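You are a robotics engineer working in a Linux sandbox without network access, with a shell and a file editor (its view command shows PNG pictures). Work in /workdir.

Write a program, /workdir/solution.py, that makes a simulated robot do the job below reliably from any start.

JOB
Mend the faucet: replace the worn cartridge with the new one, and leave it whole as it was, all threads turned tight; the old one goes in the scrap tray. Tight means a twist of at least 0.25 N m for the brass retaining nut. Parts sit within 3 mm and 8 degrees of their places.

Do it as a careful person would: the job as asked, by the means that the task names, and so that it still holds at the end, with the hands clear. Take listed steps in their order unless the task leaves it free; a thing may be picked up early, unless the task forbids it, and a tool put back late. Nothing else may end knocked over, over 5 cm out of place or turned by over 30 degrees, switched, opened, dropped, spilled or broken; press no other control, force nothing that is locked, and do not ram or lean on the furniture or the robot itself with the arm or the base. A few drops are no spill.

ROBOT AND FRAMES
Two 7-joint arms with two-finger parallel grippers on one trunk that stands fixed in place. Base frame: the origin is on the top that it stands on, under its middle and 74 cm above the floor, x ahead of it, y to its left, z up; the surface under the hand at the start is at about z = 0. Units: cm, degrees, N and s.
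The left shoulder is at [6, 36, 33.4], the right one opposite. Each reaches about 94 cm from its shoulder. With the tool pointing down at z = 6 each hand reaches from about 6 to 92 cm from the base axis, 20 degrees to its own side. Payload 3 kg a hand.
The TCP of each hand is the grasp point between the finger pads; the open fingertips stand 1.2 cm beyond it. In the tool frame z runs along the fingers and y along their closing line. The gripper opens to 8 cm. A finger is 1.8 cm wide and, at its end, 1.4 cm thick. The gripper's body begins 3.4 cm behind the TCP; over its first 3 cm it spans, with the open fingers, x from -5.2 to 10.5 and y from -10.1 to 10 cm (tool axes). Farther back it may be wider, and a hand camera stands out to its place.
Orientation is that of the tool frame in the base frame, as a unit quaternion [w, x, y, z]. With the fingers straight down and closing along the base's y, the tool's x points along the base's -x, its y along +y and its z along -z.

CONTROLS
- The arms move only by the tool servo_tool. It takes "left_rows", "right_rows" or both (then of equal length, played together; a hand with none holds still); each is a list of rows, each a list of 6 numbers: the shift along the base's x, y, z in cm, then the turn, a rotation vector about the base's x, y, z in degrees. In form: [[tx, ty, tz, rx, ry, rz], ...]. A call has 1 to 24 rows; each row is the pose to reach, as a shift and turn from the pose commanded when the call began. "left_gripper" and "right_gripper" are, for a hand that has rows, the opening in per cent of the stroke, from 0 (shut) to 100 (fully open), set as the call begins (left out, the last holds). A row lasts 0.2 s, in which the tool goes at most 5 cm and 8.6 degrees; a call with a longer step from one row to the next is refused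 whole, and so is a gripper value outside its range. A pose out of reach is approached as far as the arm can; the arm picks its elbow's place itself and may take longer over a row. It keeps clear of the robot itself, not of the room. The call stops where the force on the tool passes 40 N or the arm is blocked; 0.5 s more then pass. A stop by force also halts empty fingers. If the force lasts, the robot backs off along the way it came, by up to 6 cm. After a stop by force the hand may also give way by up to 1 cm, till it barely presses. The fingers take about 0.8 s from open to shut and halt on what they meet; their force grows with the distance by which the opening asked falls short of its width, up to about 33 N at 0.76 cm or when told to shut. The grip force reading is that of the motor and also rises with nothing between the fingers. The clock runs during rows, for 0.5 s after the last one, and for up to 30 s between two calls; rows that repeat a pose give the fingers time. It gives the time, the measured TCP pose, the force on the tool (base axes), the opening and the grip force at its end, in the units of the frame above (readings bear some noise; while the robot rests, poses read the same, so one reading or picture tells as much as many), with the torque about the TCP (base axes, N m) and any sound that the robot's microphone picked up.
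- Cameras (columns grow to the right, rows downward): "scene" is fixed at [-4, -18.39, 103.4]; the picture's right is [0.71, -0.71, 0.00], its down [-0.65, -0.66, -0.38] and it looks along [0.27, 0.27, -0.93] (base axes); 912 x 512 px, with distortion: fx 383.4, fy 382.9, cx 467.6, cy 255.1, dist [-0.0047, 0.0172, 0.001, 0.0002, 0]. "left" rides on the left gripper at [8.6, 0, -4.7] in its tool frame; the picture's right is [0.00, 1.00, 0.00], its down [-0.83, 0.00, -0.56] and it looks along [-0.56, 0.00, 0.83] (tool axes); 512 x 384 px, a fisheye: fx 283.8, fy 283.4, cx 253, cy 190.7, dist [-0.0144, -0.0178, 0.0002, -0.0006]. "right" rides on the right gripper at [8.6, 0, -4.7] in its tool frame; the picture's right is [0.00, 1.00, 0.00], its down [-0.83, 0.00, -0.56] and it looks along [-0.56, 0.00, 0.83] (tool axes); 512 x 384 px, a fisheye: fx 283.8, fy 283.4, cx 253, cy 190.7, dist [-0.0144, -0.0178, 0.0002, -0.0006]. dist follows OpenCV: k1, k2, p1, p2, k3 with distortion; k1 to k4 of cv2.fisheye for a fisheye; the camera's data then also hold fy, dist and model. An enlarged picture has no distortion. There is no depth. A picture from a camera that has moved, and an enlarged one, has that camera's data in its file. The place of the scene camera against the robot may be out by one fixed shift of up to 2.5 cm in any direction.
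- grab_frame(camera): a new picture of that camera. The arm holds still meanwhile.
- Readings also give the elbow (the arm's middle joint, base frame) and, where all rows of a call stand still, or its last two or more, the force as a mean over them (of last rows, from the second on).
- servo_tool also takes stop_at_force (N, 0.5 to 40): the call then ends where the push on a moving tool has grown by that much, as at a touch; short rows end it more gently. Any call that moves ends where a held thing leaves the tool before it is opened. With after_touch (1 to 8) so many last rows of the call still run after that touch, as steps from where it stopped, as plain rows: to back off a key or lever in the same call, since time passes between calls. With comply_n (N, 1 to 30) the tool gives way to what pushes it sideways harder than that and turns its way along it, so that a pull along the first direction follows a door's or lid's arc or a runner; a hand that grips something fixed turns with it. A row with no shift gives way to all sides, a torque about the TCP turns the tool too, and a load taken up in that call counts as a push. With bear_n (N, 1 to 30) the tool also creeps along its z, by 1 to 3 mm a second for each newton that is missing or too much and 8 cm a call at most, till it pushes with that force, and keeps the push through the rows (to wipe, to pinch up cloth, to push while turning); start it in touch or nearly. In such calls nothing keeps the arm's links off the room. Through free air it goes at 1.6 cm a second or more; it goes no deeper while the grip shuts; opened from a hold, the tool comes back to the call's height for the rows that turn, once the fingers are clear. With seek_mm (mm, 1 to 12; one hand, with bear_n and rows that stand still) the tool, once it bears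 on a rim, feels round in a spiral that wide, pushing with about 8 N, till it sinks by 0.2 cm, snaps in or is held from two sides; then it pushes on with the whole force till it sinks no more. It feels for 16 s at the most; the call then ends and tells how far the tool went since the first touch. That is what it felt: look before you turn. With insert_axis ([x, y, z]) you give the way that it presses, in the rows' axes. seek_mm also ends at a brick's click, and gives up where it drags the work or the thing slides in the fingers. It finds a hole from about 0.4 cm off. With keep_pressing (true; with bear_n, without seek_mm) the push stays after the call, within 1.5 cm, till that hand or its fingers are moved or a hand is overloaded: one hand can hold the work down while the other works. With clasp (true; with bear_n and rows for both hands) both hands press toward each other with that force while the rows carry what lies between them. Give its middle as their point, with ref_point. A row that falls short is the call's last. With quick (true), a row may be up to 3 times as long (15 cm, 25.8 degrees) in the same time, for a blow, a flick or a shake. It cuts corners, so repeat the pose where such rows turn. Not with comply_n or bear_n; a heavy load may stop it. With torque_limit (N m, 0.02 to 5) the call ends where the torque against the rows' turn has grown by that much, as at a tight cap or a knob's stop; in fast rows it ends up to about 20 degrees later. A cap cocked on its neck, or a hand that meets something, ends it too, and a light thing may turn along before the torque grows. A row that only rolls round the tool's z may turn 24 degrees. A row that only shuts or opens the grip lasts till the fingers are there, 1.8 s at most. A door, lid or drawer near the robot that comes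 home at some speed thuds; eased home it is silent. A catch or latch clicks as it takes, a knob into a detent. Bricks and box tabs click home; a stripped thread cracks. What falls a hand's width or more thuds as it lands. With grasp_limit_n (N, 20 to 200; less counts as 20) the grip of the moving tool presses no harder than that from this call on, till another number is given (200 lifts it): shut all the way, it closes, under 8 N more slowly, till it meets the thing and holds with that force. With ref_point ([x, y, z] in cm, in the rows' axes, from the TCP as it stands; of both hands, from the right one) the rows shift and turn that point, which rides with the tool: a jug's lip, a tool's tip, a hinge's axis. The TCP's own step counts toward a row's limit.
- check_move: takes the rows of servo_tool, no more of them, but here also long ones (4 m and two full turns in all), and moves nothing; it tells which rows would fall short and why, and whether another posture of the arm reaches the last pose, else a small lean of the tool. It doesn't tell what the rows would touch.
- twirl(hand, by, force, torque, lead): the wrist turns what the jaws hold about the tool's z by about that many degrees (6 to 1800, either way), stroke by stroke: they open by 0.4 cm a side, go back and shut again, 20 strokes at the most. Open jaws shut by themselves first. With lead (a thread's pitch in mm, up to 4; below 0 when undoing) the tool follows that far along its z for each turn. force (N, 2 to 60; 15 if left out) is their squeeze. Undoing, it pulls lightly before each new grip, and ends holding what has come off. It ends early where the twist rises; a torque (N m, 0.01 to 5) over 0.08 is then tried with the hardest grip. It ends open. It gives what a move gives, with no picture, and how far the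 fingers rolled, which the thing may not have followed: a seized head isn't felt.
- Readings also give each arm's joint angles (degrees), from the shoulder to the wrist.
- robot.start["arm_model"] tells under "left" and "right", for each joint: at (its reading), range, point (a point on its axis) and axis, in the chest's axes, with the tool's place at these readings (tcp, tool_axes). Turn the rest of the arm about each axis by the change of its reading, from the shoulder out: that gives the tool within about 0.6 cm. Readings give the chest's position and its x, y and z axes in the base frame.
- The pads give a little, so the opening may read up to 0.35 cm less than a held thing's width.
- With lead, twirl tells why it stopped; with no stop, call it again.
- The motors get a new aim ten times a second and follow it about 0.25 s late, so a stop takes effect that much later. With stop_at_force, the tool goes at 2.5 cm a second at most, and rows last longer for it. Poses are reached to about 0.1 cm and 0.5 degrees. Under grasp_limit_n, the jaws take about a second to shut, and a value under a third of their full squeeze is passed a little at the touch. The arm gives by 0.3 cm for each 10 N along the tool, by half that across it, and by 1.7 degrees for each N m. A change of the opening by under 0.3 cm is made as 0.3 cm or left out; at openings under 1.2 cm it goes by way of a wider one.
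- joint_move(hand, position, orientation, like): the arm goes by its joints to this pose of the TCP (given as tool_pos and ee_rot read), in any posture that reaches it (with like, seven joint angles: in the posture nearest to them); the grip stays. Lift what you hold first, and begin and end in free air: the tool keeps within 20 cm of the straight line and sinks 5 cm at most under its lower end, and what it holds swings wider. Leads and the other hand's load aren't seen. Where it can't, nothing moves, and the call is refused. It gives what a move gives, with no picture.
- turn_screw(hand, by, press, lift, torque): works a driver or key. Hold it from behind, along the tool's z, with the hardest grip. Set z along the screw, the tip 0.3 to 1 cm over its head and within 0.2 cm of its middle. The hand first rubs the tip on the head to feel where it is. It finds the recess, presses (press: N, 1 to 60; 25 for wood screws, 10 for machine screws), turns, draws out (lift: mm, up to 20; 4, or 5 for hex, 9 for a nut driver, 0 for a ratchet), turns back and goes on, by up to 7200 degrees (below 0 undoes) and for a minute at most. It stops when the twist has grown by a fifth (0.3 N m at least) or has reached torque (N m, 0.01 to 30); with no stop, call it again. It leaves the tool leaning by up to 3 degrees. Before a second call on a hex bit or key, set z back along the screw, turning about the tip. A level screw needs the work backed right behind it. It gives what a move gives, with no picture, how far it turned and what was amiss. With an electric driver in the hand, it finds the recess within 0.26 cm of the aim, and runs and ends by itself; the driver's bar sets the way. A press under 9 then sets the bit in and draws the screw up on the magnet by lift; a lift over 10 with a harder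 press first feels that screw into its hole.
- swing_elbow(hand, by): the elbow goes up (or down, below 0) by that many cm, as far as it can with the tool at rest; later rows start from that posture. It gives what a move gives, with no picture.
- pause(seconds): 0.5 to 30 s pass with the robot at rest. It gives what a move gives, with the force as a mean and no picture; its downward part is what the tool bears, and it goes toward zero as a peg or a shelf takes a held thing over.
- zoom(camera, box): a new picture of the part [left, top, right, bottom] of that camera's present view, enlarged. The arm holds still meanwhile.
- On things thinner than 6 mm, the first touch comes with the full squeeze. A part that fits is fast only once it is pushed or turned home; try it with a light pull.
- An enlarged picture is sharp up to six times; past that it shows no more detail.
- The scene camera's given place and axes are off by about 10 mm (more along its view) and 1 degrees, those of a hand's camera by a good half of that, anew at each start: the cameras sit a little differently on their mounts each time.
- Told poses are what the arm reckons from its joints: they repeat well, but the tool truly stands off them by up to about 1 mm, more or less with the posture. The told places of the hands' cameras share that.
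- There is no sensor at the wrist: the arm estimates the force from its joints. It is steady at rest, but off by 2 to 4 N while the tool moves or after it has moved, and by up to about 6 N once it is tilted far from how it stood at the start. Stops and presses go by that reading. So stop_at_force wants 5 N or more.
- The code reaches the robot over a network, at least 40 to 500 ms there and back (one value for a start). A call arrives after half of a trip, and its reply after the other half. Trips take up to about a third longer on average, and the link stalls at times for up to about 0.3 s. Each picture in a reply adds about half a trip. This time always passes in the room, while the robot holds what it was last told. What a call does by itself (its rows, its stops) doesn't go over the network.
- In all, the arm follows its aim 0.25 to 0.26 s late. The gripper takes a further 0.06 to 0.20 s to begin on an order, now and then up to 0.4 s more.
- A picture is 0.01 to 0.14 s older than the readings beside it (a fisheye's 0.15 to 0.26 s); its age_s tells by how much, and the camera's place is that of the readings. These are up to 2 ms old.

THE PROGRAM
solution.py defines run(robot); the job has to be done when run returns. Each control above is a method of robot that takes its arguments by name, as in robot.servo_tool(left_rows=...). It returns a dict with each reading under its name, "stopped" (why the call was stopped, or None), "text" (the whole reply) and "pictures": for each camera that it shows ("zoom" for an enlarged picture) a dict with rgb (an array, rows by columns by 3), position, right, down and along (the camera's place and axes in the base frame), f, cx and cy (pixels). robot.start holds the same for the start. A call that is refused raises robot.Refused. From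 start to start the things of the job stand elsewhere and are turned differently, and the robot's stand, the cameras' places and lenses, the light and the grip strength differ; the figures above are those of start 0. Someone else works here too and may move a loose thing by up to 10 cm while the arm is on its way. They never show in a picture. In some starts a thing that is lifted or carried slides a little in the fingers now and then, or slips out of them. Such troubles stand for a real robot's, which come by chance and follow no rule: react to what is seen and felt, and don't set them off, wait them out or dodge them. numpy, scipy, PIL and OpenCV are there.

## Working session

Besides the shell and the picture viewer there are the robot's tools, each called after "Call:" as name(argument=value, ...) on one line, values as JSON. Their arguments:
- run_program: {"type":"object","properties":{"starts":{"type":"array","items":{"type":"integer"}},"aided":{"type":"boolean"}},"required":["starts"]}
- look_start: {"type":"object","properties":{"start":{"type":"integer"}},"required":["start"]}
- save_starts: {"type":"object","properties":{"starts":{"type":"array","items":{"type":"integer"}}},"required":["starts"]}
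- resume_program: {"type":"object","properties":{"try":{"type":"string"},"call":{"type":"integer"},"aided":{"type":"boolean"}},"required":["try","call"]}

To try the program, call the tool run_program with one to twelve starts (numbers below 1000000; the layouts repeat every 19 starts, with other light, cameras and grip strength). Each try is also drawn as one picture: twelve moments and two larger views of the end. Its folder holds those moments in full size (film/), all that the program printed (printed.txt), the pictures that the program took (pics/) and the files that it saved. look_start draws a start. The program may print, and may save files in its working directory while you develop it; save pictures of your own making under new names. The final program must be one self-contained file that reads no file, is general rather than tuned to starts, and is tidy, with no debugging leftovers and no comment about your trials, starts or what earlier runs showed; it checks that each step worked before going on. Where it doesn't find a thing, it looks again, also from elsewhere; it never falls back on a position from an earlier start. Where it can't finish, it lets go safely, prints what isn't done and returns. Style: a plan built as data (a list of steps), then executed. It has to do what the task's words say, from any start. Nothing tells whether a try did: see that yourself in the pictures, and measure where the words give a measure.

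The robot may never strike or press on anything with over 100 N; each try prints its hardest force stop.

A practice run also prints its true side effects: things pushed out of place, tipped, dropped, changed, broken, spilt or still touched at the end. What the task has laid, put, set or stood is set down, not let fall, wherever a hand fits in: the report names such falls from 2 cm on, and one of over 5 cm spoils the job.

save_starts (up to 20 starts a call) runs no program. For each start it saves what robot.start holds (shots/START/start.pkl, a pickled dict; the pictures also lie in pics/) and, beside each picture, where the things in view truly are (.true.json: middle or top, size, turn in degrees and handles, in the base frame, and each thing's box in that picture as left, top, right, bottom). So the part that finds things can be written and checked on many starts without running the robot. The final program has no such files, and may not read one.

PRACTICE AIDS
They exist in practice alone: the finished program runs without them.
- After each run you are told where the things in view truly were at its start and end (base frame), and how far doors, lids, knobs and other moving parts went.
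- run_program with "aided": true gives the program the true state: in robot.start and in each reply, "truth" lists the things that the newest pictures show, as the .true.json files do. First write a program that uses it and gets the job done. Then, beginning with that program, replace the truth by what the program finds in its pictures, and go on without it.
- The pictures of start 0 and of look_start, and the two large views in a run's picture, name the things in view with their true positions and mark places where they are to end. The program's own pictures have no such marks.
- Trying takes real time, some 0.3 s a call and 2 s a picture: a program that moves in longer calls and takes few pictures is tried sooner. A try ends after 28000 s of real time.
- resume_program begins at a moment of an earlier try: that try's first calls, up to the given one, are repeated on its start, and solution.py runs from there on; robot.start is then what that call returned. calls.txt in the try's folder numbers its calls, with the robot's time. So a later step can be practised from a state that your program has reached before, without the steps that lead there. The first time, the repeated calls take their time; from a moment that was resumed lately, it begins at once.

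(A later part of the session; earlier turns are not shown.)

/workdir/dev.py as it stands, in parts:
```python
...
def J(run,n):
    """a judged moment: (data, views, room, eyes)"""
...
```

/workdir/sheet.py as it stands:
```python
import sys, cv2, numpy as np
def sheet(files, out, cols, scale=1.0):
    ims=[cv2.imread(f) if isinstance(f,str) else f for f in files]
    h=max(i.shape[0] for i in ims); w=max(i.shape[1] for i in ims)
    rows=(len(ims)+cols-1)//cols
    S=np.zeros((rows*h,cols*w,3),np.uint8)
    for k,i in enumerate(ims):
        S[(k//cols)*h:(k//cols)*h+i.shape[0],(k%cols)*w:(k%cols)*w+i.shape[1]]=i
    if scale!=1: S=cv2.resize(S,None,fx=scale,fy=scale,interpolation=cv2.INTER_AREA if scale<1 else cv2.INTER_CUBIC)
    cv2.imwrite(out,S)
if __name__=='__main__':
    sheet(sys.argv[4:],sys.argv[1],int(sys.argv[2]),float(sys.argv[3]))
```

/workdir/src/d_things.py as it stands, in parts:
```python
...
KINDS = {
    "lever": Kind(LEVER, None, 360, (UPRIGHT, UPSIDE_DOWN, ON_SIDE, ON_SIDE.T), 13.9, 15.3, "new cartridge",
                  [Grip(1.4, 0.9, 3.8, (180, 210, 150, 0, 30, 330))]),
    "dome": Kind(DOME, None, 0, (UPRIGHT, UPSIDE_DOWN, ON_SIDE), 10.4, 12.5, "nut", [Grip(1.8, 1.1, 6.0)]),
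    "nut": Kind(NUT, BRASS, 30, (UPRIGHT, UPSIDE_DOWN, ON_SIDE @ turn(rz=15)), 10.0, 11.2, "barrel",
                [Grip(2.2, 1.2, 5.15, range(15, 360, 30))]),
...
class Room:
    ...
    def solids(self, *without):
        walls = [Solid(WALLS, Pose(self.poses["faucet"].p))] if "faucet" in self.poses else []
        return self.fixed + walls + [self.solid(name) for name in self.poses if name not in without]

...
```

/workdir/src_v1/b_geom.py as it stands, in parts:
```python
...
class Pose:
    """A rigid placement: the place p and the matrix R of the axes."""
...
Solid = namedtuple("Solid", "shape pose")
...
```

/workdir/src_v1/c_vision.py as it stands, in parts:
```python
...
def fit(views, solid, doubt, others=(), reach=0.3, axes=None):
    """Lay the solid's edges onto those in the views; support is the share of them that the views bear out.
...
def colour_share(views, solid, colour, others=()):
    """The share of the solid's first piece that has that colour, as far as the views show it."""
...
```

```bash
cd /workdir && cat src/h_grasps.py src/i_job.py
```

```text
# ---------------------------------------------------------------- choosing how to move a part

# Pick and place are tool poses; over_pick and over_place lie in free air before them.
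Transfer = namedtuple("Transfer", "arm grip pick over_pick place over_place")
PITCHES = (0, 15, -15, 30, -30, 40, -40, -50, -56)


def opening(grip):
    return min(8.0, grip.width + 1.6)


def grasps(name, pose, pitches):
    """The tool poses that hold the part where it lies, each with its cost and its grip."""
    kind, axis = KINDS[name], pose.R[:, 2]
    lying = abs(axis[2]) < 0.85
    down = -UP if lying else -axis * np.sign(axis[2])
    for rank, grip in enumerate(kind.grips):
        if grip.flats or not lying:
            lines = [pose.R @ turn(rz=angle)[:, 1] for angle in grip.flats or range(0, 360, 15)]
        else:
            lines = [side * unit(np.cross(UP, axis)) for side in (-1, 1)]
        centre = pose((grip.z if axis[2] > 0.85 else grip.middle) * UP)
        floor = pose(kind.shape.skin)[:, 2].min() + grip.shoulder * (axis[2] > 0.85)
        for (order, line), pitch in product(enumerate(lines), pitches):
            if abs(line @ down) < 0.15:
                across = unit(np.cross(line, down))
                R = np.c_[across, line, np.cross(across, line)] @ turn(ry=pitch)
                lowest = floor + 0.2 + 1.2 * abs(R[2, 2]) + 0.9 * abs(R[2, 0]) + (grip.width / 2 + 2) * abs(R[2, 1])
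                cost = abs(pitch) / 8 + 1.5 * rank + (0.7 * order if name == "lever" else 0)
                yield cost, grip, Pose(centre + max(0, lowest - centre[2]) * UP, R)


class Planner:
    """Chooses the arm, the grasp and the place with which a part can be taken to one of several goals."""

    def __init__(self, pilot):
        self.pilot, self.room = pilot, pilot.room
        self.tried = []

    def repeats(self, name, pick):
        """How often about that grasp has been chosen for the part before."""
        offsets = (pick.inverse() * earlier for part, earlier in self.tried if part == name)
        return sum(np.linalg.norm(off.p) < 1 and np.linalg.norm(turn_of(off.R)) < 25 for off in offsets)

    def transfer(self, name, goals):
        """The easiest transfer; goals gives, for an arm and its tool pose on the part, part poses with their costs."""
        pilot, pose, choices = self.pilot, self.room.poses[name], []
        straight = self.room.on_faucet(name) and KINDS[name].shape is not CARTRIDGE
        for arm, (cost, grip, pick) in product(pilot.arms, grasps(name, pose, (0,) if straight else PITCHES)):
            cost += arm.strain(pick) + 2 * (arm is not pilot.arm) + arm.swing(pick) / 200 + 3 * self.repeats(name, pick)
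            if cost < np.inf:
                choices.append((cost + min((cost for cost, _ in islice(goals(arm, pick), 24)), default=np.inf), arm, grip, pick))
        for cost, arm, grip, pick in sorted(choices, key=lambda choice: choice[0]):
            grasp, width = pick.inverse() * pose, opening(grip)
            over_pick = cost < np.inf and pilot.shaft(arm, pick, width, name, grasp)
            if not over_pick:
                continue
            pilot.use(arm)
            there = pilot.route(arm, arm.pose, over_pick, width)
            if there is None or not arm.reaches(there + [pick]):
                continue
            places = ((goal * grasp.inverse()) for _, goal in goals(arm, pick))
            shafts = ((place, pilot.shaft(arm, place, width, name, grasp)) for place in islice(places, 150))
            for place, over_place in islice((pair for pair in shafts if pair[1]), 4):
                rest = self.room.poses.pop(name)
                on = pilot.route(arm, over_pick, over_place, grip.width, Solid(KINDS[name].shape, grasp))
                self.room.poses[name] = rest
                if on is not None and arm.reaches(there + [pick] + on + [place]):
                    self.tried.append((name, pick))
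                    return Transfer(arm, grip, pick, over_pick, place, over_place)
        return None

    def into_faucet(self, name):
        """The part in its seat; a round one goes back turned as it was, if that can be done."""
        kind, seat = KINDS[name], self.room.seat(name)

        def goals(arm, pick):
            grasp = pick.inverse() * self.room.poses[name]
            if -grasp.R[2, 2] > (0.8 if kind.shape is CARTRIDGE else 0.99):
                turns = [0] if kind.repeat == 360 else range(0, 360, 30)
                poses = [(3.0 * (angle and not kind.repeat), seat * Pose(R=turn(rz=angle))) for angle in turns]
                yield from self.ranked(arm, grasp, poses)
        return goals

    def ranked(self, arm, grasp, goals):
        rated = [(cost + arm.strain(goal * grasp.inverse()), goal) for cost, goal in goals]
        return sorted((pair for pair in rated if pair[0] < np.inf), key=lambda pair: pair[0])

    def free_spots(self, name):
        """Open places on the bench, those near the faucet first."""
        faucet = self.room.poses["faucet"].p
        spots = vec(28, -5, 0) + grid(45, 2.5)
        spots = spots[(spots[:, 0] > 8) & (spots[:, 0] < 55) & (spots[:, 1] < 40)]
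        spots = spots[np.min([gap_to(self.room.solids(), spots + z * UP, 9) for z in (1, 9)], axis=0) > 5.2]
        if name != "new cartridge" and not self.room.on_faucet("new cartridge"):
            spots = spots[np.linalg.norm(spots - self.room.poses["new cartridge"].p, axis=1) > 8.5]
        return spots[np.argsort(np.linalg.norm(spots - faucet, axis=1))]

    def onto(self, name, spots, lean=0):
        """The part set down at one of the spots, upright or, with a lean of 90, on its side."""
        shape, pose = KINDS[name].shape, self.room.poses[name]
        faucet = self.room.poses["faucet"].p

        def goals(arm, pick):
            grasp, line, axis = pick.inverse() * pose, pick.R[:, 1], pose.R[:, 2]
            if lean == 0:
                tip = tilt_between(axis, UP)
                tips = [tip - slack * unit(tip) for slack in ((0, 6, 12) if pose.lean > 45 else (0,))]
            elif abs(axis[2]) < 0.85:
                tips = [tilt_between(axis, unit(axis * [1, 1, 0]))]
            else:
                tips = [side * angle * line for angle, side in product((102, 96, 90, 82), (-1, 1))]
            for tip in tips:
                laid = resting(shape, turn(*tip) @ pose.R)
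                if (laid * grasp.inverse())(HAND.skin)[:, 2].min() + spots[0, 2] > 0.5:
                    for spot in spots:
                        turned = [(abs(angle) / 120 + np.linalg.norm(spot - faucet) / 8, Pose(spot, turn(rz=angle)) * laid)
                                  for angle in range(-180, 180, 45)]
                        yield from (pair for pair in self.ranked(arm, grasp, turned) if pair[0] < turned[4][0] + 2.5)
                    return
        return goals


# ---------------------------------------------------------------- the job

class Job:
    """The steps of the repair. Each one can be begun anew after a setback."""

    def __init__(self, robot):
        self.robot = robot
        self.room = Room(robot.start["pictures"]["scene"]["position"])
        self.pilot = Pilot(robot, self.room)
        self.eyes, self.planner = Eyes(self.pilot), Planner(self.pilot)
        self.overview, self.lost = [], {}

    @property
    def arm(self):
        return self.pilot.arm

    def make_way(self, _):
        for arm in self.pilot.arms:
            arm.move([arm.pose.moved(max(0, HIGH - arm.pose.p[2]) * UP)])
            arm.sweep(arm.rest)

    def survey(self, _):
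        """Look over the bench from high up until the faucet, the tray and the leaflet are found."""
        arm, centre = self.arm, vec(28, 0, 0)
        for place in ((28, -3), (34, 14), (38, -16)):
            for yaw in (0, 90, 180):
                arm.sweep(Pose((*place, HIGH), turn(rz=yaw) @ DOWN))
                self.overview.append(arm.look())
            arm.grey = np.median([view.chroma() + view.grey for view in self.overview], axis=(0, 1, 2))
            self.overview = [View(view.picture, arm.mount, arm.grey, view.fingers) for view in self.overview]
            for name, step in (("faucet", 0.7), ("tray", 0.7), ("leaflet", 1.5)):
                if name not in self.room.poses:
                    match = self.eyes.spot(self.overview[-3:], name, centre, 36, step)
                    if match.support > 0.6 * SURE:
                        self.room.poses[name] = match.pose
            if {"faucet", "tray", "leaflet"} <= set(self.room.poses):
                break
        if not {"faucet", "tray"} <= set(self.room.poses):
            raise Setback("the faucet or the tray is nowhere to be seen")
        self.assemble()

    def assemble(self):
        self.room.poses["barrel"] = self.room.poses["faucet"]
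        self.room.poses.update({name: self.room.seat(name) for name in STACK})

    def calibrate(self, side):
        self.pilot.use(next(arm for arm in self.pilot.arms if arm.side == side))
        arm = self.arm
        if not self.pilot.face(self.room.poses["faucet"].p + DOTS_HEIGHT * UP, 20, 30) or arm is not self.arm:
            raise Setback(f"the {side} camera doesn't get to the faucet")
        view = arm.look()
        arm.grey = np.median(view.chroma() + view.grey, axis=(0, 1))
        views = self.eyes.calibrate()
        if side == "right":
            self.overview = [View(view.picture, arm.mount, arm.grey, view.fingers) for view in self.overview]
            for name in {"faucet", "tray", "leaflet"} & set(self.room.poses):
                match = self.eyes.judge(self.overview, name, [self.room.poses[name]], STANDING, 1.5)
                self.room.poses[name] = match.pose or self.room.poses[name]
            self.assemble()
            match = self.eyes.judge(views, "dome", [self.room.poses["dome"]], STANDING, 0.4)
            if match.support < SURE:
                raise Setback("the dome can't be made out")
            self.room.poses["faucet"] = Pose(match.pose.p * [1, 1, 0], turn(rz=self.room.poses["faucet"].yaw))
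            self.assemble()
            self.room.poses["lever"] *= Pose(R=turn(ry=-4))

    def find(self, name):
        match = self.eyes.spot(self.overview, name, vec(24, -5, 0), 30, 0.4, [UPRIGHT])
        if match.pose is None or not self.eyes.inspect(name, match.pose(middle_of(KINDS[name].shape))):
            self.eyes.locate(name, self.room.poses["faucet"].p)

    def recover(self):
        """Get back to empty fingers in free air, with every part's place known."""
        arm = self.arm
        if arm.held and not arm.holds():
            self.lost[arm.held] = arm.load().pose.p
            arm.held = None
        if arm.exit:
            if not arm.held:
                arm.open(max(arm.width, min(8.0, arm.gripped + 1.6)))
            arm.move([arm.exit], 1.0)
            arm.exit = None
        if arm.held:
            self.put_away()
        for name in list(self.lost):
            self.eyes.locate(name, self.lost[name])
            del self.lost[name]

    def put_away(self):
        """Set the part in the fingers down at a free spot."""
        arm, name = self.arm, self.arm.held
        self.room.poses[name] = arm.load().pose
        goals = list(islice(self.planner.onto(name, self.planner.free_spots(name))(arm, arm.pose), 300))
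        del self.room.poses[name]
        for _, goal in goals:
            place = goal * arm.grasp.inverse()
            over = self.pilot.shaft(arm, place, arm.gripped + 1.6, name, arm.grasp)
            if over and self.pilot.travel(over):
                return self.set_down(goal)
        raise Setback(f"there is no place for the {name}")

    def pick(self, name, transfer):
        """Take the part and bring it over its new place; return the pose that it is to have there."""
        arm, room, grip = transfer.arm, self.room, transfer.grip
        planned = room.poses[name]
        goal = transfer.place * transfer.pick.inverse() * planned
        arm.gripped = grip.width
        arm.open(opening(grip))
        if not self.pilot.travel(transfer.over_pick):
            raise Setback(f"there is no way to the {name}")
        self.lost[name] = room.middle(name)
        if not self.eyes.check(name):
            raise Setback(f"the {name} isn't where it was")
        pick = room.poses[name] * planned.inverse() * transfer.pick
        arm.exit = pick.moved(transfer.over_pick.p - transfer.pick.p)
        arm.move([arm.exit])
        if arm.move([pick], 0.5, touch=8):
            raise Setback(f"the hand met something on its way to the {name}")
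        if name == "nut" and room.on_faucet(name):
            self.unscrew()
            room.poses[name] = arm.pose * pick.inverse() * room.poses[name]
        arm.open(0)
        if abs(arm.width - grip.width) > 0.45:
            raise Setback(f"the fingers didn't close on the {name}")
        arm.held, arm.gripped, arm.grasp = name, arm.width, arm.pose.inverse() * room.poses.pop(name)
        del self.lost[name]
        arm.exit = Pose(arm.exit.p, arm.pose.R)
        arm.move([arm.pose.moved(0.8 * unit(arm.exit.p - arm.pose.p))], 0.2)
        arm.move([arm.exit], 1.0)
        arm.exit = None
        if not self.pilot.travel(transfer.over_place):
            raise Setback(f"there is no way on with the {name}")
        return goal

    def unscrew(self):
        for _ in range(4):
            reply = self.arm.order(self.robot.twirl, hand=self.arm.side, by=-720, force=30, lead=-THREAD_PITCH_MM)
            if reply["stopped"]:
                break
        if "come off" not in (reply["stopped"] or ""):
            raise Setback(f"the nut doesn't come off its thread: {reply['stopped']}")

    def release(self):
        arm = self.arm
        name, self.room.poses[arm.held], arm.held = arm.held, arm.load().pose, None
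        self.lost[name] = self.room.middle(name)
        arm.open(arm.gripped + 1.6)
        arm.move([arm.pose.moved(arm.exit.p - arm.pose.p)], 1.0)
        arm.exit = None

    def set_down(self, goal):
        """Lower the held part to the goal until it touches, and let go."""
        arm, name = self.arm, self.arm.held
        self.eyes.measure_load()
        place = goal * arm.grasp.inverse()
        place = place.moved(max(0, 0.05 - place(fingers(round(arm.width, 1)).skin)[:, 2].min()) * UP)
        arm.exit = arm.pose
        met = arm.move([place.moved(0.8 * UP)], 0.5, touch=8) or arm.move([place.moved(-0.6 * UP)], 0.12, touch=6)
        if not met or abs(arm.pose.p[2] - place.p[2]) > 0.45:
            raise Setback(f"the {name} doesn't come to stand where it should")
        self.release()
        if goal.lean < 2:
            self.room.poses[name] = Pose(self.room.poses[name].p * [1, 1, 0] + goal.p * UP, turn(rz=self.room.poses[name].yaw))
            if self.eyes.check(name):
                del self.lost[name]
        self.recover()

    def seat(self, goal):
        """Line the held part up with the faucet, lower it home and let go."""
        arm, name = self.arm, self.arm.held
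        kind, arm.exit = KINDS[name], arm.pose
        for height in (arm.load().pose.p[2] - 0.3, kind.mouth + 0.9, kind.mouth + 0.4):
            guide = self.eyes.measure_load(kind.guide)
            if guide is not None:
                goal = Pose(guide.p * [1, 1, 0] + kind.seat * UP, turn(rz=guide.yaw) if kind.repeat == 360 else goal.R)
            above = goal.moved((min(height, arm.load().pose.p[2]) - kind.seat) * UP)
            if arm.move([above * arm.grasp.inverse()], 0.4, touch=8):
                raise Setback(f"the {name} met something over the faucet")
        home = goal * arm.grasp.inverse()
        arm.move([home.moved(-0.4 * UP)], 0.12, touch=6)
        resting_height = {"nut": 0.9, "dome": 0.4}.get(name, 0.2)
        if arm.pose.p[2] - home.p[2] > resting_height:
            arm.press(10, seek=3)
        if arm.pose.p[2] - home.p[2] > resting_height:
            raise Setback(f"the {name} doesn't go home")
        if name == "dome":
            arm.press(28)
        self.release()
        if self.eyes.check(name):
            del self.lost[name]
        self.recover()

    def move_to(self, name, goals, finish):
        transfer = self.planner.transfer(name, goals)
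        if transfer:
            finish(self.pick(name, transfer))
        return bool(transfer)

    def shift(self, name):
        """Set the part down at a free spot, upright if that can be done in one go, else on its side."""
        spots = self.planner.free_spots(name)
        if not any(self.move_to(name, self.planner.onto(name, spots, lean), self.set_down) for lean in (0, 90)):
            raise Setback(f"no hand can move the {name}")

    def take_off(self, name):
        if self.room.on_faucet(name):
            self.shift(name)

    def scrap(self, name):
        for _ in range(4):
            if self.room.in_tray(name):
                return
            spots = self.room.poses["tray"](grid(1.5, 1.5)[[4, 1, 3, 5, 7]] + 0.4 * UP)
            lean = 0 if self.room.poses[name].lean < 30 else 90
            if not self.move_to(name, self.planner.onto(name, spots, lean), self.set_down):
                self.shift(name)
        raise Setback(f"the {name} isn't in the tray")

    def seated(self, name):
        offset = self.room.seat(name).inverse() * self.room.poses[name]
        return (np.hypot(*offset.p[:2]) < 0.3 and offset.p[2] < (1.0 if name == "nut" else 0.25) and offset.lean < 7
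                and (KINDS[name].repeat != 360 or abs(offset.yaw) < 7))

    def install(self, name):
        for _ in range(5):
            if self.seated(name):
                return
            if not self.move_to(name, self.planner.into_faucet(name), self.seat):
                self.shift(name)
        raise Setback(f"the {name} isn't in its seat")

    def tighten(self, name):
        arm, grip = self.arm, KINDS[name].grips[0]
        arm.open(opening(grip))
        arm.exit = arm.pose
        arm.move([Pose(self.room.poses[name](grip.z * UP), arm.pose.R)], 0.5, touch=8)
        for _ in range(4):
            reply = arm.order(self.robot.twirl, hand=arm.side, by=720, force=30, torque=0.5, lead=THREAD_PITCH_MM)
            if reply["stopped"]:
                break
        self.room.poses[name] = self.room.seat(name)
        self.recover()

    def finish(self, _):
        self.pilot.withdraw()


Step = namedtuple("Step", "text action thing")
PLAN = [
    Step("make way", Job.make_way, None),
    Step("survey the bench", Job.survey, None),
    Step("calibrate the right camera", Job.calibrate, "right"),
    Step("calibrate the left camera", Job.calibrate, "left"),
    Step("find the new cartridge", Job.find, "new cartridge"),
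    Step("take off the lever", Job.take_off, "lever"),
    Step("take off the dome", Job.take_off, "dome"),
    Step("unscrew the nut", Job.take_off, "nut"),
    Step("take off the ring", Job.take_off, "ring"),
    Step("put the worn cartridge in the tray", Job.scrap, "worn cartridge"),
    Step("put in the new cartridge", Job.install, "new cartridge"),
    Step("put on the ring", Job.install, "ring"),
    Step("put on the nut", Job.install, "nut"),
    Step("tighten the nut", Job.tighten, "nut"),
    Step("snap on the dome", Job.install, "dome"),
    Step("put on the lever", Job.install, "lever"),
    Step("take the hands away", Job.finish, None),
]
TRIES = 3


def carry_out(job, step):
    for _ in range(TRIES):
        try:
            job.recover()
            step.action(job, step.thing)
            return True
        except Setback as setback:
            print(f"{step.text}: {setback}")
    return False


def run(robot):
    job = Job(robot)
    for number, step in enumerate(PLAN):
        if not carry_out(job, step):
            print("Not done:", "; ".join(left.text for left in PLAN[number:]))
            return
    print("The faucet is mended.")
```

```bash
cd /workdir && cat debug.py dev.py resume.py build.sh show.py mock.py allmock.sh x1.py
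```

```text
# ======== development only
import time as _time, pickle as _pickle, os as _os
np.set_printoptions(precision=2, suppress=True, linewidth=170)
_T0 = _time.time(); _N = [0]; _TRUTH = {}; _CALLS = [0]
_NAMES = {"lever": "faucet lever", "dome": "trim dome", "nut": "brass retaining nut", "ring": "pressure ring",
          "new cartridge": "cartridge", "tray": "scrap tray"}
def _p(pose): return f"{pose.p} y{pose.yaw:.1f} l{pose.lean:.1f}" if pose is not None else "None"
def _t(pose): return f"{pose.p} y{Pose(R=turn(*-tilt_between(-UP, pose.R[:, 2])) @ pose.R @ DOWN).yaw:.0f} l{180 - pose.lean:.0f}"
def _log(*a): print(f"[{_CALLS[0]} {_time.time() - _T0:.0f}s]", *a, flush=True)
def _draw(view, solid, others, im, col):
    P, _ = outline(solid, view, max(.1, 5 / view.scale(solid.pose.p)), [*others, *view.fingers])
    for u in view.project(P):
        if view.shows(u, 0): cv2.circle(im, (int(u[0] * 8), int(u[1] * 8)), 6, col, -1, cv2.LINE_AA, 3)
_judge = Eyes.judge
def _judge2(self, views, name, guesses, doubt, reach, axes=None):
    m = _judge(self, views, name, guesses, doubt, reach, axes); _N[0] += 1
    t = _TRUTH.get(_NAMES.get(name, name)); extra = ""
    if t and m.pose is not None and "centre" in t:
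        sh = KINDS[name].shape; extra = f"err {m.pose((sh.low + sh.high) / 2) - t['centre']} yaw {wrap(m.pose.yaw - t['yaw'] - 90):.0f}"
    _log(f"  j{_N[0]:03d} {name}: {_p(m.pose)} sup {m.support:.2f}", extra)
    ims = []
    for v in views[:4]:
        im = v.rgb[:, :, ::-1].copy()
        pose = m.pose or (guesses[0] if guesses else None)
        if pose: _draw(v, Solid(KINDS[name].shape, pose), self.room.solids(name), im, (0, 255, 255) if m.pose else (0, 0, 255))
        cv2.putText(im, f"{_N[0]} {name} {m.support:.2f}", (4, 20), 0, .7, (0, 255, 0), 2)
        ims.append(cv2.copyMakeBorder(im, 0, 512 - im.shape[0], 0, 512 - im.shape[1], 0))
    if ims: cv2.imwrite(f"j{_N[0]:03d}.jpg", np.hstack(ims))
    pp = lambda p: None if p is None else (p.p, p.R)
    _pickle.dump(dict(name=name, pose=pp(m.pose), support=m.support, doubt=doubt, reach=reach, axes=axes, truth=t, guesses=[pp(g) for g in guesses],
        room={k: pp(p) for k, p in self.room.poses.items()}, width=self.pilot.arm.width, tool=pp(self.pilot.arm.pose), held=self.pilot.arm.held,
        grasp=pp(self.pilot.arm.grasp), views=[({**v.picture, "rgb": cv2.imencode(".jpg", v.rgb, [1, 96])[1]}, pp(v.told.inverse() * v.pose), v.grey, [pp(f.pose) for f in v.fingers]) for v in views]), open(f"j{_N[0]:03d}.pkl", "wb"))
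    return m
Eyes.judge = _judge2
_transfer = Planner.transfer
def _transfer2(self, name, goals, *a):
    c = _CALLS[0]; t = _transfer(self, name, goals, *a)
    _log(f" plan {name} ({_CALLS[0] - c} calls):", t and f"{t.arm.side} w{t.grip.width} pick {_t(t.pick)} -> {_t(t.place)}")
    return t
Planner.transfer = _transfer2
_cal = Eyes.calibrate
def _cal2(self):
    r = _cal(self); a = self.pilot.arm; _log(" mount", a.mount.p, turn_of(a.mount.R), "views", len(r), "lens", a.lens.p, "grey", a.grey); return r
Eyes.calibrate = _cal2
_carry = carry_out
def carry_out(job, step):
    _log("STEP", PLAN_ALL.index(step), step.text); pp = lambda p: (p.p.tolist(), p.R.tolist())
    if _STATE and not job.room.poses:
        job.room.poses = {k: Pose(*v) for k, v in _STATE["room"].items()}; job.pilot.arm = job.pilot.arms[_STATE["arm"]]
        for a, (m, l, g) in zip(job.pilot.arms, _STATE["arms"]): a.mount = Pose(*m); a.lens = Pose(*l); a.lenses = [a.lens] * 20; a.grey = vec(*g)
    _pickle.dump(dict(calls=_CALLS[0], room={k: pp(v) for k, v in job.room.poses.items()}, arm=job.pilot.arms.index(job.arm), head=list(map(float, job.robot.start["pictures"]["scene"]["position"])),
        arms=[(pp(a.mount), pp(a.lens), list(map(float, a.grey))) for a in job.pilot.arms]), open(f"state{PLAN_ALL.index(step)}.pkl", "wb"))
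    return _carry(job, step)
PLAN_ALL = list(PLAN); _STATE = None
class _Robot:
    def __init__(s, r): s._r = r; s.start = r.start; s.Refused = r.Refused
    def __getattr__(s, k):
        def call(**a):
            r = getattr(s._r, k)(**a); _CALLS[0] += 1
            for t in r.get("truth") or []: _TRUTH[t["name"]] = t
            h = a.get("hand") or ("left" if "left_rows" in a else "right")
            if k not in ("check_move", "zoom", "grab_frame", "pause"):
                w, x, y, z = r[h + "_ee_rot"]; P = Pose(r[h + "_tool_pos"], Rotation.from_quat([x, y, z, w]).as_matrix())
                open("trace.txt", "a").write(f"{_CALLS[0]} t{r['time_s']:.0f} {k[:5]} {h} {_t(P)} w{r[h + '_width']} J{r[h + '_joint angles']} E{r[h + '_elbow']} F{r[h + '_ft_force']} T{r[h + '_wrist_torque']}\n")
            if k == "check_move":
                if "every row" not in r["text"]: _log("    check:", r["text"][:170].replace("\n", " | "))
            elif k not in ("zoom", "grab_frame") and (r.get("stopped") or r.get("heard") or k not in ("servo_tool", "joint_move", "pause") or "bear_n" in a or a.get(h + "_gripper") == 0 or "out of reach" in r["text"]):
                more = [l for l in r["text"].split("\n") if l and not l.startswith(("left_", "right_", "chest", "time", "head", "stopped", "heard", "truth", "left joints", "right joints"))]
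                _log(f"   {k} {h} p={r[h + '_tool_pos']} F={r[h + '_ft_force']} Tz={r[h + '_wrist_torque'][2]} w={r[h + '_width']}", (r.get("stopped") or "")[:110], r.get("heard") or "", str(more)[:260] if more else "")
            return r
        return call
_run = run
def run(robot):
    for t in robot.start.get("truth") or []: _TRUTH[t["name"]] = t
    r = _Robot(robot)
    if _STATE:
        r.start = dict(robot.start); pics = {"scene": {"position": _STATE["head"]}}
        for h in ("left", "right"): reply = r.grab_frame(camera=h); pics[h] = reply["pictures"][h]
        r.start = {**robot.pause(seconds=0.5), "pictures": pics}; _CALLS[0] += 1; _CALLS[0] += _STATE["calls"]
    _run(r); _log("end")
import glob, pickle, sys, time
for f in sorted(glob.glob('/workdir/src/[a-z]_*.py')): exec(compile(open(f).read(),f,'exec'))
from sheet import sheet
np.set_printoptions(precision=3, suppress=True, linewidth=170)
def draw(view, solid, others=(), im=None, col=(0,255,255), pitch=.12):
    im=view.rgb[:,:,::-1].copy() if im is None else im
    P,T=outline(solid,view,pitch,[*others,*view.fingers])
    for u in view.project(P):
        if view.shows(u,0): cv2.circle(im,(int(u[0]*8),int(u[1]*8)),6,col,-1,cv2.LINE_AA,3)
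    return im
import types
def J(run,n):
    """a judged moment: (data, views, room, eyes)"""
    d=pickle.load(open(glob.glob(f'/workdir/runs/{run}*')[0]+f'/j{n:03d}.pkl','rb'))
    room=Room((-4,0,100)); room.poses={k:Pose(*v) for k,v in d['room'].items()}; V=[]
    for pic,m,grey,f in d['views']:
        own=[Solid(s,Pose(*p)) for s,p in zip([fingers(round(d['width'],1)),Shape(HAND.pieces[0],pitch=9),KINDS[d['held'] or 'ring'].shape],f)]
        V.append(View({**pic,'rgb':cv2.imdecode(pic['rgb'],1)},Pose(*m),grey,own))
    return d,V,room,Eyes(types.SimpleNamespace(room=room))
import sys,glob,pickle,os
# resume.py RUN STEP [LAST_STEP] [extra.py]
d=glob.glob(f'/workdir/runs/{sys.argv[1]}*')[0]; st=pickle.load(open(f'{d}/state{sys.argv[2]}.pkl','rb'))
last=int(sys.argv[3])+1 if len(sys.argv)>3 else 99
open('/workdir/stop.py','w').write(f'_STATE = {st!r}\nPLAN = PLAN[{sys.argv[2]}:{last}]\n'+(open(sys.argv[4]).read() if len(sys.argv)>4 else ''))
os.system('/workdir/build.sh d stop.py'); print('try',os.path.basename(d),'call',st['calls'])
#!/bin/sh
# build.sh [d [extra.py]] : d adds the debug suffix
cd /workdir; cat src/[a-z]_*.py > solution.py
if [ "$1" = d ]; then cat debug.py >> solution.py; [ -n "$2" ] && cat "$2" >> solution.py; fi
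python3 -c "import solution"; wc -l solution.py
import sys,glob,cv2
from sheet import sheet
# show.py run cols scale n1 n2 a-b ... : sheet of the judge overlays
d=glob.glob(f'/workdir/runs/{sys.argv[1]}*')[0]; ims=[]
for a in sys.argv[4:]:
    lo,hi=(a.split('-')+[a])[:2]
    for n in range(int(lo),int(hi)+1):
        im=cv2.imread(f'{d}/j{n:03d}.jpg')
        if im is not None: ims+=[im[:,i:i+512] for i in range(0,im.shape[1],512)]
sheet(ims,'/workdir/v/a.png',int(sys.argv[2]),float(sys.argv[3]))
"""kinematic stand-in for the robot and the eyes: tests the planning only"""
from dev import *
import json
class Refused(Exception): pass
class Mock:
    Refused=Refused
    def __init__(s,n):
        s.start=pickle.load(open(f'/workdir/shots/{n}/start.pkl','rb')); s.r={k:v for k,v in s.start.items() if k!='pictures'}; s.calls=0; s.time=0; s.job=None
    def arm(s,h): return next(a for a in s.job.pilot.arms if a.side==h)
    def put(s,h,P):
        a=s.arm(h); q=a.joints(P); x,y,z,w=Rotation.from_matrix(P.R).as_quat(); s.calls+=1
        if q is None: print('   MOCK: out of reach',h,P.p); q=a.angles
        s.time+=.8+abs(q-a.angles).max()/35
        s.r={**s.r,h+'_tool_pos':P.p.tolist(),h+'_ee_rot':[w,x,y,z],h+'_joint angles':q.tolist(),'stopped':None,'text':'','heard':None}
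        return s.r
    def servo_tool(s,**a):
        h='left' if 'left_rows' in a else 'right'; rows=a[h+'_rows']; arm=s.arm(h); row=vec(*rows[-1]); P=Pose(arm.pose.p+row[:3],turn(*row[3:])@arm.pose.R); stopped=None
        if 'stop_at_force' in a and a['stop_at_force']<7 and np.allclose(rows[-1],rows[-2] if len(rows)>1 else rows[-1]): P=P.moved(.45*UP); stopped='touch'
        r=s.put(h,P)
        if h+'_gripper' in a: r[h+'_width']=max(a[h+'_gripper']/12.5,arm.gripped or 0) if a[h+'_gripper']==0 else a[h+'_gripper']/12.5
        r['stopped']=stopped; r['heard']='snap'
        return r
    def joint_move(s,hand,position,orientation,like):
        w,x,y,z=orientation; return s.put(hand,Pose(position,Rotation.from_quat([x,y,z,w]).as_matrix()))
    def pause(s,seconds): return s.r
    def check_move(s,**a): s.calls+=1; return {'text':'every row is in reach'}
    def twirl(s,hand,by,**a): return {**s.r,'stopped':'it has come off its thread' if by<0 else 'it is tight'}
def truth(n):
    T={}
    for f in glob.glob(f'/workdir/shots/{n}/pics/*.true.json'):
        d=json.load(open(f))
        for t in (d if isinstance(d,list) else d.get('things',d.get('truth',[]))): T[t['name']]=t
    return T
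def setup(n):
    rob=Mock(n); job=Job(rob); rob.job=job; T=truth(n); R=job.room
    F=vec(*T['trim dome']['centre'])*[1,1,0]
    R.poses['faucet']=Pose(F); R.poses['tray']=Pose(F+[0,20,0]); job.assemble(); R.poses['lever']*=Pose(R=turn(ry=-4))
    t=T['leaflet']; R.poses['leaflet']=Pose(vec(*t['centre'])*[1,1,0],turn(rz=t['yaw']+90))
    t=T['cartridge']; R.poses['new cartridge']=Pose(vec(*t['centre'])*[1,1,0],turn(rz=t['yaw']+90))
    job.eyes.check=lambda *a,**k:True; job.eyes.measure_load=lambda guide=None:R.poses.get(guide)
    job.make_way(None)
    return rob,job
def _t(pose): return f"({pose.p[0]:.0f},{pose.p[1]:.0f})y{Pose(R=turn(*-tilt_between(-UP, pose.R[:, 2])) @ pose.R @ DOWN).yaw:.0f}"+(f"/{180 - pose.lean:.0f}" if pose.lean<174 else "")
_tr=Planner.transfer
def _tr2(self,name,goals,*a):
    t0=time.time(); t=_tr(self,name,goals,*a); dt=time.time()-t0
    print(f"| {name[:3]}"+(f" {dt:.0f}s" if dt>5 else ""),t and f"{t.arm.side[0].upper()}{'n' if t.grip is NECK else ''} "+(_t(t.pick)+">" if 'cart' in name else '')+_t(t.place),end=' '); return t
Planner.transfer=_tr2
if __name__=='__main__':
    for n in map(int,sys.argv[1:]):
        rob,job=setup(n); print('L',n,end=' '); job.pilot.arm=job.pilot.arms[1]
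        for step in PLAN[5:]:
            if not carry_out(job,step): print('  FAILED',step.text); break
        print('calls',rob.calls,flush=True)
cd /workdir; export OMP_NUM_THREADS=1 OPENBLAS_NUM_THREADS=1
python3 mock.py 0 1 2 3 4 5 6 7 8 9 > m0.txt 2>&1 &
python3 mock.py 10 11 12 13 14 15 16 17 18 > m1.txt 2>&1; wait; cat m0.txt m1.txt
_STATE["arms"]=[(([-0.008,-0.318,0.177],turn(-0.087,-0.162,0.155)),*_STATE["arms"][0][1:]),(([-0.023,0.55,0.806],turn(0.872,0.031,-0.307)),*_STATE["arms"][1][1:])]
```

```bash
cd /workdir && ls runs | tail -12 && ls runs/028_start3 | head -40 && head -c 5000 runs/028_start3/printed.txt; nproc; free -g
```

```text
017_start3
018_start3
019_start3
020_start3
021_start3
022_start3
023_start3
024_start3
025_start3
026_start3
027_start3
028_start3
calls.txt
film
film.png
j001.jpg
j001.pkl
j002.jpg
j002.pkl
j003.jpg
j003.pkl
j004.jpg
j004.pkl
j005.jpg
j005.pkl
j006.jpg
j006.pkl
j007.jpg
j007.pkl
j008.jpg
j008.pkl
j009.jpg
j009.pkl
j010.jpg
j010.pkl
j011.jpg
j011.pkl
j012.jpg
j012.pkl
j013.jpg
j013.pkl
j014.jpg
j014.pkl
j015.jpg
j015.pkl
j016.jpg
j016.pkl
j017.jpg
j017.pkl
j018.jpg
j018.pkl
j019.jpg
[178 6s] STEP 9 put the worn cartridge in the tray
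[183 20s]  plan worn cartridge (5 calls): right w1.0 pick [22.52 -0.03 14.6 ] y90 l0 -> [22.56 20.01  6.38] y90 l0
[189 31s]   j001 worn cartridge: [22.55 -0.19  8.5 ] y-0.2 l0.0 sup 0.89 err [ 0.05 -0.19  0.  ] yaw -0
[192 39s]    servo_tool right p=[22.52, -0.18, 14.62] F=[2.2, 0.8, 0.8] Tz=-0.03 w=0.97   
[200 60s]   j002 worn cartridge: [22.57 20.32  4.24] y2.4 l2.8 sup 0.92 err [ 0.07 -0.06 -0.06] yaw 2
[202 70s]    servo_tool right p=[22.59, 20.04, 6.59] F=[0.0, 0.6, -0.5] Tz=0.05 w=0.97 stopped in row 10 (right hand): the force on the tool changed by as much as was asked; the commanded pose now   
[206 78s]   j003 worn cartridge: [22.55 19.86  0.28] y-1.6 l0.0 sup 0.83 err [ 0.05  0.07 -0.12] yaw 1
[206 78s] STEP 10 put in the new cartridge
[211 90s]  plan new cartridge (5 calls): left w1.0 pick [ 19.04 -14.23   5.87] y-20 l0 -> [22.52 -0.03 14.6 ] y-0 l0
[217 103s]   j004 new cartridge: [ 19.08 -14.26  -0.23] y-18.7 l0.3 sup 0.81 err [ 0.22  0.11 -0.23] yaw 0
[220 110s]    servo_tool left p=[19.04, -14.3, 5.87] F=[-1.6, -2.2, 4.1] Tz=0.07 w=0.97   
[228 130s]   j005 new cartridge: [22.67  0.06 12.58] y-0.7 l1.6 sup 0.87 err [ 0.18  0.17 -0.13] yaw -1
[228 130s]   j006 barrel: [22.62  0.14 -0.02] y-0.4 l0.4 sup 0.69 
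[231 137s]   j007 new cartridge: [22.66  0.18 12.2 ] y0.0 l0.8 sup 0.90 err [ 0.13  0.17 -0.1 ] yaw 0
[231 137s]   j008 barrel: [22.62  0.15 -0.02] y-0.4 l0.3 sup 0.69 
[234 144s]   j009 new cartridge: [22.62  0.15 11.84] y-0.6 l1.0 sup 0.88 err [ 0.13  0.16 -0.16] yaw -1
[234 144s]   j010 barrel: [22.63  0.15 -0.02] y-0.5 l0.3 sup 0.71 
[237 162s]    servo_tool left p=[22.66, 0.05, 14.41] F=[-0.7, -2.8, 4.6] Tz=0.08 w=0.97 stopped in row 4 (left hand): the force on the tool changed by as much as was asked; the commanded pose now li  
[241 171s]   j011 new cartridge: None sup 0.00 
[249 186s]   j012 new cartridge: None sup 0.00 
[253 193s]   j013 new cartridge: None sup 0.00 
[253 193s]   j014 new cartridge: None sup 0.00 
[257 204s]   j015 new cartridge: None sup 0.00 
[257 205s]   j016 new cartridge: None sup 0.00 
[261 216s]   j017 new cartridge: None sup 0.00 
[261 217s]   j018 new cartridge: None sup 0.00 
[265 224s]   j019 new cartridge: None sup 0.00 
[265 225s]   j020 new cartridge: None sup 0.00 
[269 237s]   j021 new cartridge: None sup 0.00 
[269 237s]   j022 new cartridge: None sup 0.00 
[275 253s]   j023 new cartridge: None sup 0.00 
[275 253s]   j024 new cartridge: None sup 0.00 
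[280 268s]   j025 new cartridge: None sup 0.00 
[280 268s]   j026 new cartridge: None sup 0.00 
[285 278s]   j027 new cartridge: None sup 0.00 
[285 278s]   j028 new cartridge: None sup 0.00 
[292 294s]   j029 new cartridge: None sup 0.00 
[292 294s]   j030 new cartridge: None sup 0.00 
[298 308s]   j031 new cartridge: None sup 0.00 
[298 308s]   j032 new cartridge: None sup 0.00 
[304 322s]   j033 new cartridge: None sup 0.00 
[304 322s]   j034 new cartridge: None sup 0.00 
[309 339s]   j035 new cartridge: None sup 0.00 
[309 339s]   j036 new cartridge: None sup 0.00 
[314 361s]   j037 new cartridge: None sup 0.00 
[314 361s]   j038 new cartridge: None sup 0.00 
[318 370s]   j039 new cartridge: None sup 0.00 
[318 370s]   j040 new cartridge: None sup 0.00 
[324 381s]   j041 new cartridge: None sup 0.00 
[324 381s]   j042 new cartridge: None sup 0.00 
[328 389s]   j043 new cartridge: None sup 0.00 
[328 389s]   j044 new cartridge: None sup 0.00 
[332 398s]   j045 new cartridge: None sup 0.00 
[332 398s]   j046 new cartridge: None sup 0.00 
[338 410s]   j047 new cartridge: None sup 0.00 
[338 411s]   j048 new cartridge: None sup 0.00 
[342 419s]   j049 new cartridge: None sup 0.00 
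[342 420s]   j050 new cartridge: None sup 0.00 
[346 430s]   j051 new cartridge: None sup 0.00 
[346 430s]   j052 new cartridge: None sup 0.00 
[351 440s]   j053 new cartridge: None sup 0.00 
[351 440s]   j054 new cartridge: None sup 0.00 
[355 448s]   j055 new cartridge: None sup 0.00 
[355 448s]   j056 new cartridge: None sup 0.00 
[361 460s]   j057 new cartridge: None sup 0.00 
[361 460s]   j058 new cartridge: None sup 0.00 
[367 475s]   j059 new cartridge: None sup 0.00 
[367 475s]   j060 new cartridge: None sup 0.00 
[373 489s]   j061 new cartridge: None sup 0.00 
[373 489s]   j062 new cartridge: None sup 0.00 
[379 500s]   j063 new cartridge: None sup 0.00 
[379 500s]   j064 new cartridge: None sup 0.00 
[385 518s]   j065 new cartridge: None sup 0.00 
[385 518s]   j066 new cartridge: None sup 0.00 
[389 529s]   j067 new cartridge: None sup 0.00 
[389 529s]   j068 new cartridge: None sup 0.00 
[395 538s]   j069 new cartridge: None sup 0.00 
[395 539s]   j070 new cartridge: None sup 0.00 
[399 548s]   j071 new cartridge: None sup 0.00 
[399 548s]   j072 new cartridge: None sup 0.00 
[403 557s]   j073 new cartridge: None sup 0.00 
[403 557s]   j074 new cartridge: None sup 0.00 
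put in the new cartridge: the new cartridge is nowhere to be seen
[413 574s]   j075 new cart2
               total        used        free      shared  buff/cache   available
Mem:               3           0           3           0           0           3
Swap:              0           0           0
```

```bash
cd /workdir && python3 show.py 028 3 0.8 9 10 11 12 && cat > t1.py <<'E'
from dev import *
d,V,room,eyes=J('028',11)
k=KINDS['new cartridge']; others=room.solids('new cartridge')
for g in d['guesses']:
    m=fit(V,Solid(k.shape,Pose(*g)),d['doubt'],others,d['reach'])
    print(m.pose.p,m.pose.yaw,m.support,colour_share(V,Solid(k.shape,m.pose),k.colour,others))
E
python3 t1.py
```

```text
[22.457  0.135  8.42 ] -0.921336078102929 0.81429356 0.3333333333333333
[22.457  0.135  8.42 ] -0.921336078102929 0.81429356 0.3333333333333333
```

View /workdir/v/a.png

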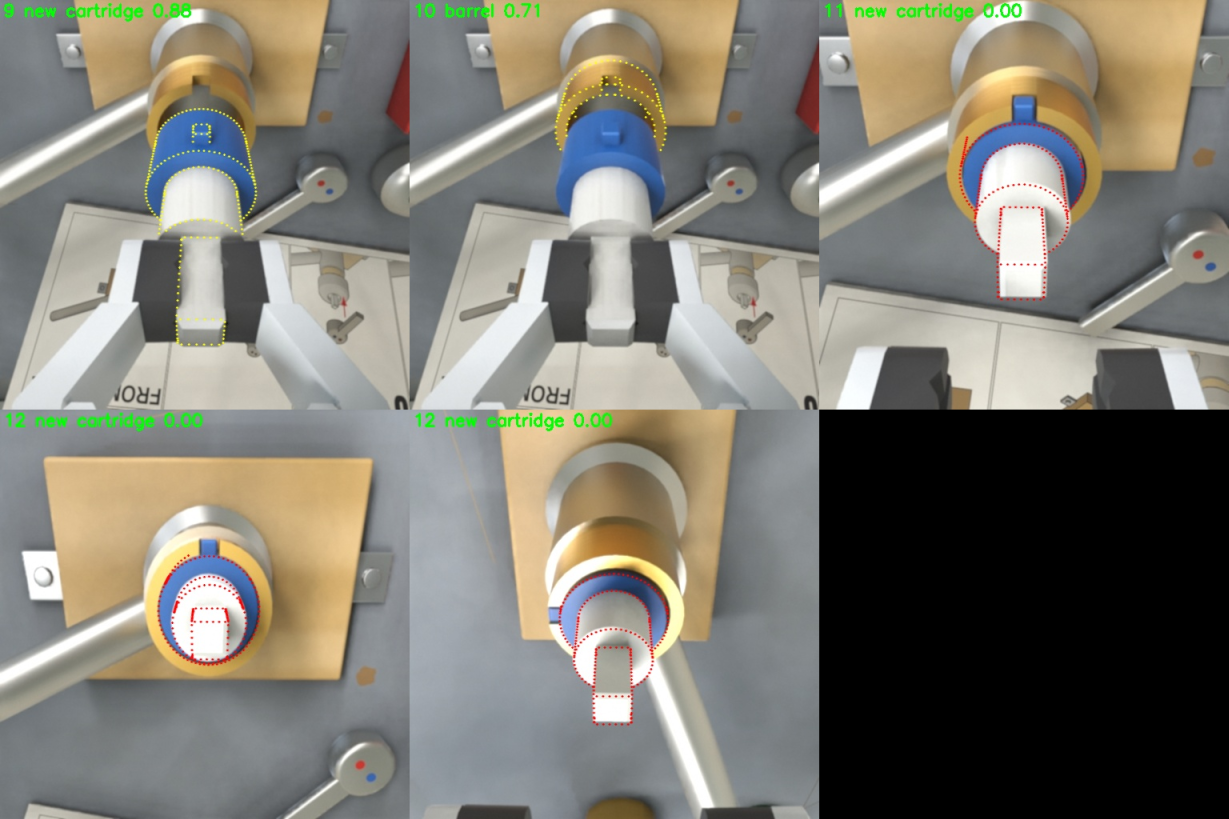

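```bash
cd /workdir && sed -n '1,3p;170,250p' runs/028_start3/calls.txt | cut -c1-110 | sed -n '1,14p;60,84p'; grep -n "twirl" runs/024_start3/printed.txt | cut -c1-420; grep "STEP" runs/024_start3/printed.txt
```

```text
1 1.1 s servo_tool
2 3.1 s joint_move
3 4.6 s servo_tool
170 332.0 s zoom
171 335.5 s servo_tool
172 338.4 s servo_tool
173 339.7 s servo_tool
174 341.9 s servo_tool
175 341.9 s zoom
176 342.2 s grab_frame
177 342.4 s grab_frame
178 343.7 s pause
179 347.2 s check_move
180 348.6 s joint_move
226 409.9 s joint_move
227 411.1 s pause
228 411.3 s zoom
229 412.8 s servo_tool
230 414.0 s pause
231 414.2 s zoom
232 415.9 s servo_tool
233 417.1 s pause
234 417.2 s zoom
235 419.0 s servo_tool
236 424.1 s servo_tool
237 425.6 s servo_tool
238 426.7 s servo_tool
239 428.6 s servo_tool
240 429.7 s pause
241 429.9 s zoom
242 430.4 s check_move
243 431.6 s joint_move
244 432.8 s pause
245 433.0 s zoom
246 433.3 s check_move
247 436.3 s joint_move
248 437.4 s pause
249 437.6 s zoom
250 439.0 s check_move
36:[140 578s]    twirl left p=[22.49, 0.05, 12.5] F=[-0.7, -1.2, 0.9] Tz=0.02 w=6.86   ['fingers rolled: -720.0', 'strokes: 6']
37:[141 671s]    twirl left p=[22.47, 0.07, 13.13] F=[0.5, -1.8, -0.3] Tz=-0.03 w=5.35 it has come off its thread and is still held  ['fingers rolled: -470.0', 'strokes: 4']
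[0 0s] STEP 0 make way
[4 10s] STEP 1 survey the bench
[10 58s] STEP 2 calibrate the right camera
[43 141s] STEP 3 calibrate the left camera
[78 208s] STEP 4 find the new cartridge
[84 226s] STEP 5 take off the lever
[106 299s] STEP 6 take off the dome
[129 376s] STEP 7 unscrew the nut
[154 753s] STEP 8 take off the ring
[175 851s] STEP 9 put the worn cartridge in the tray
```

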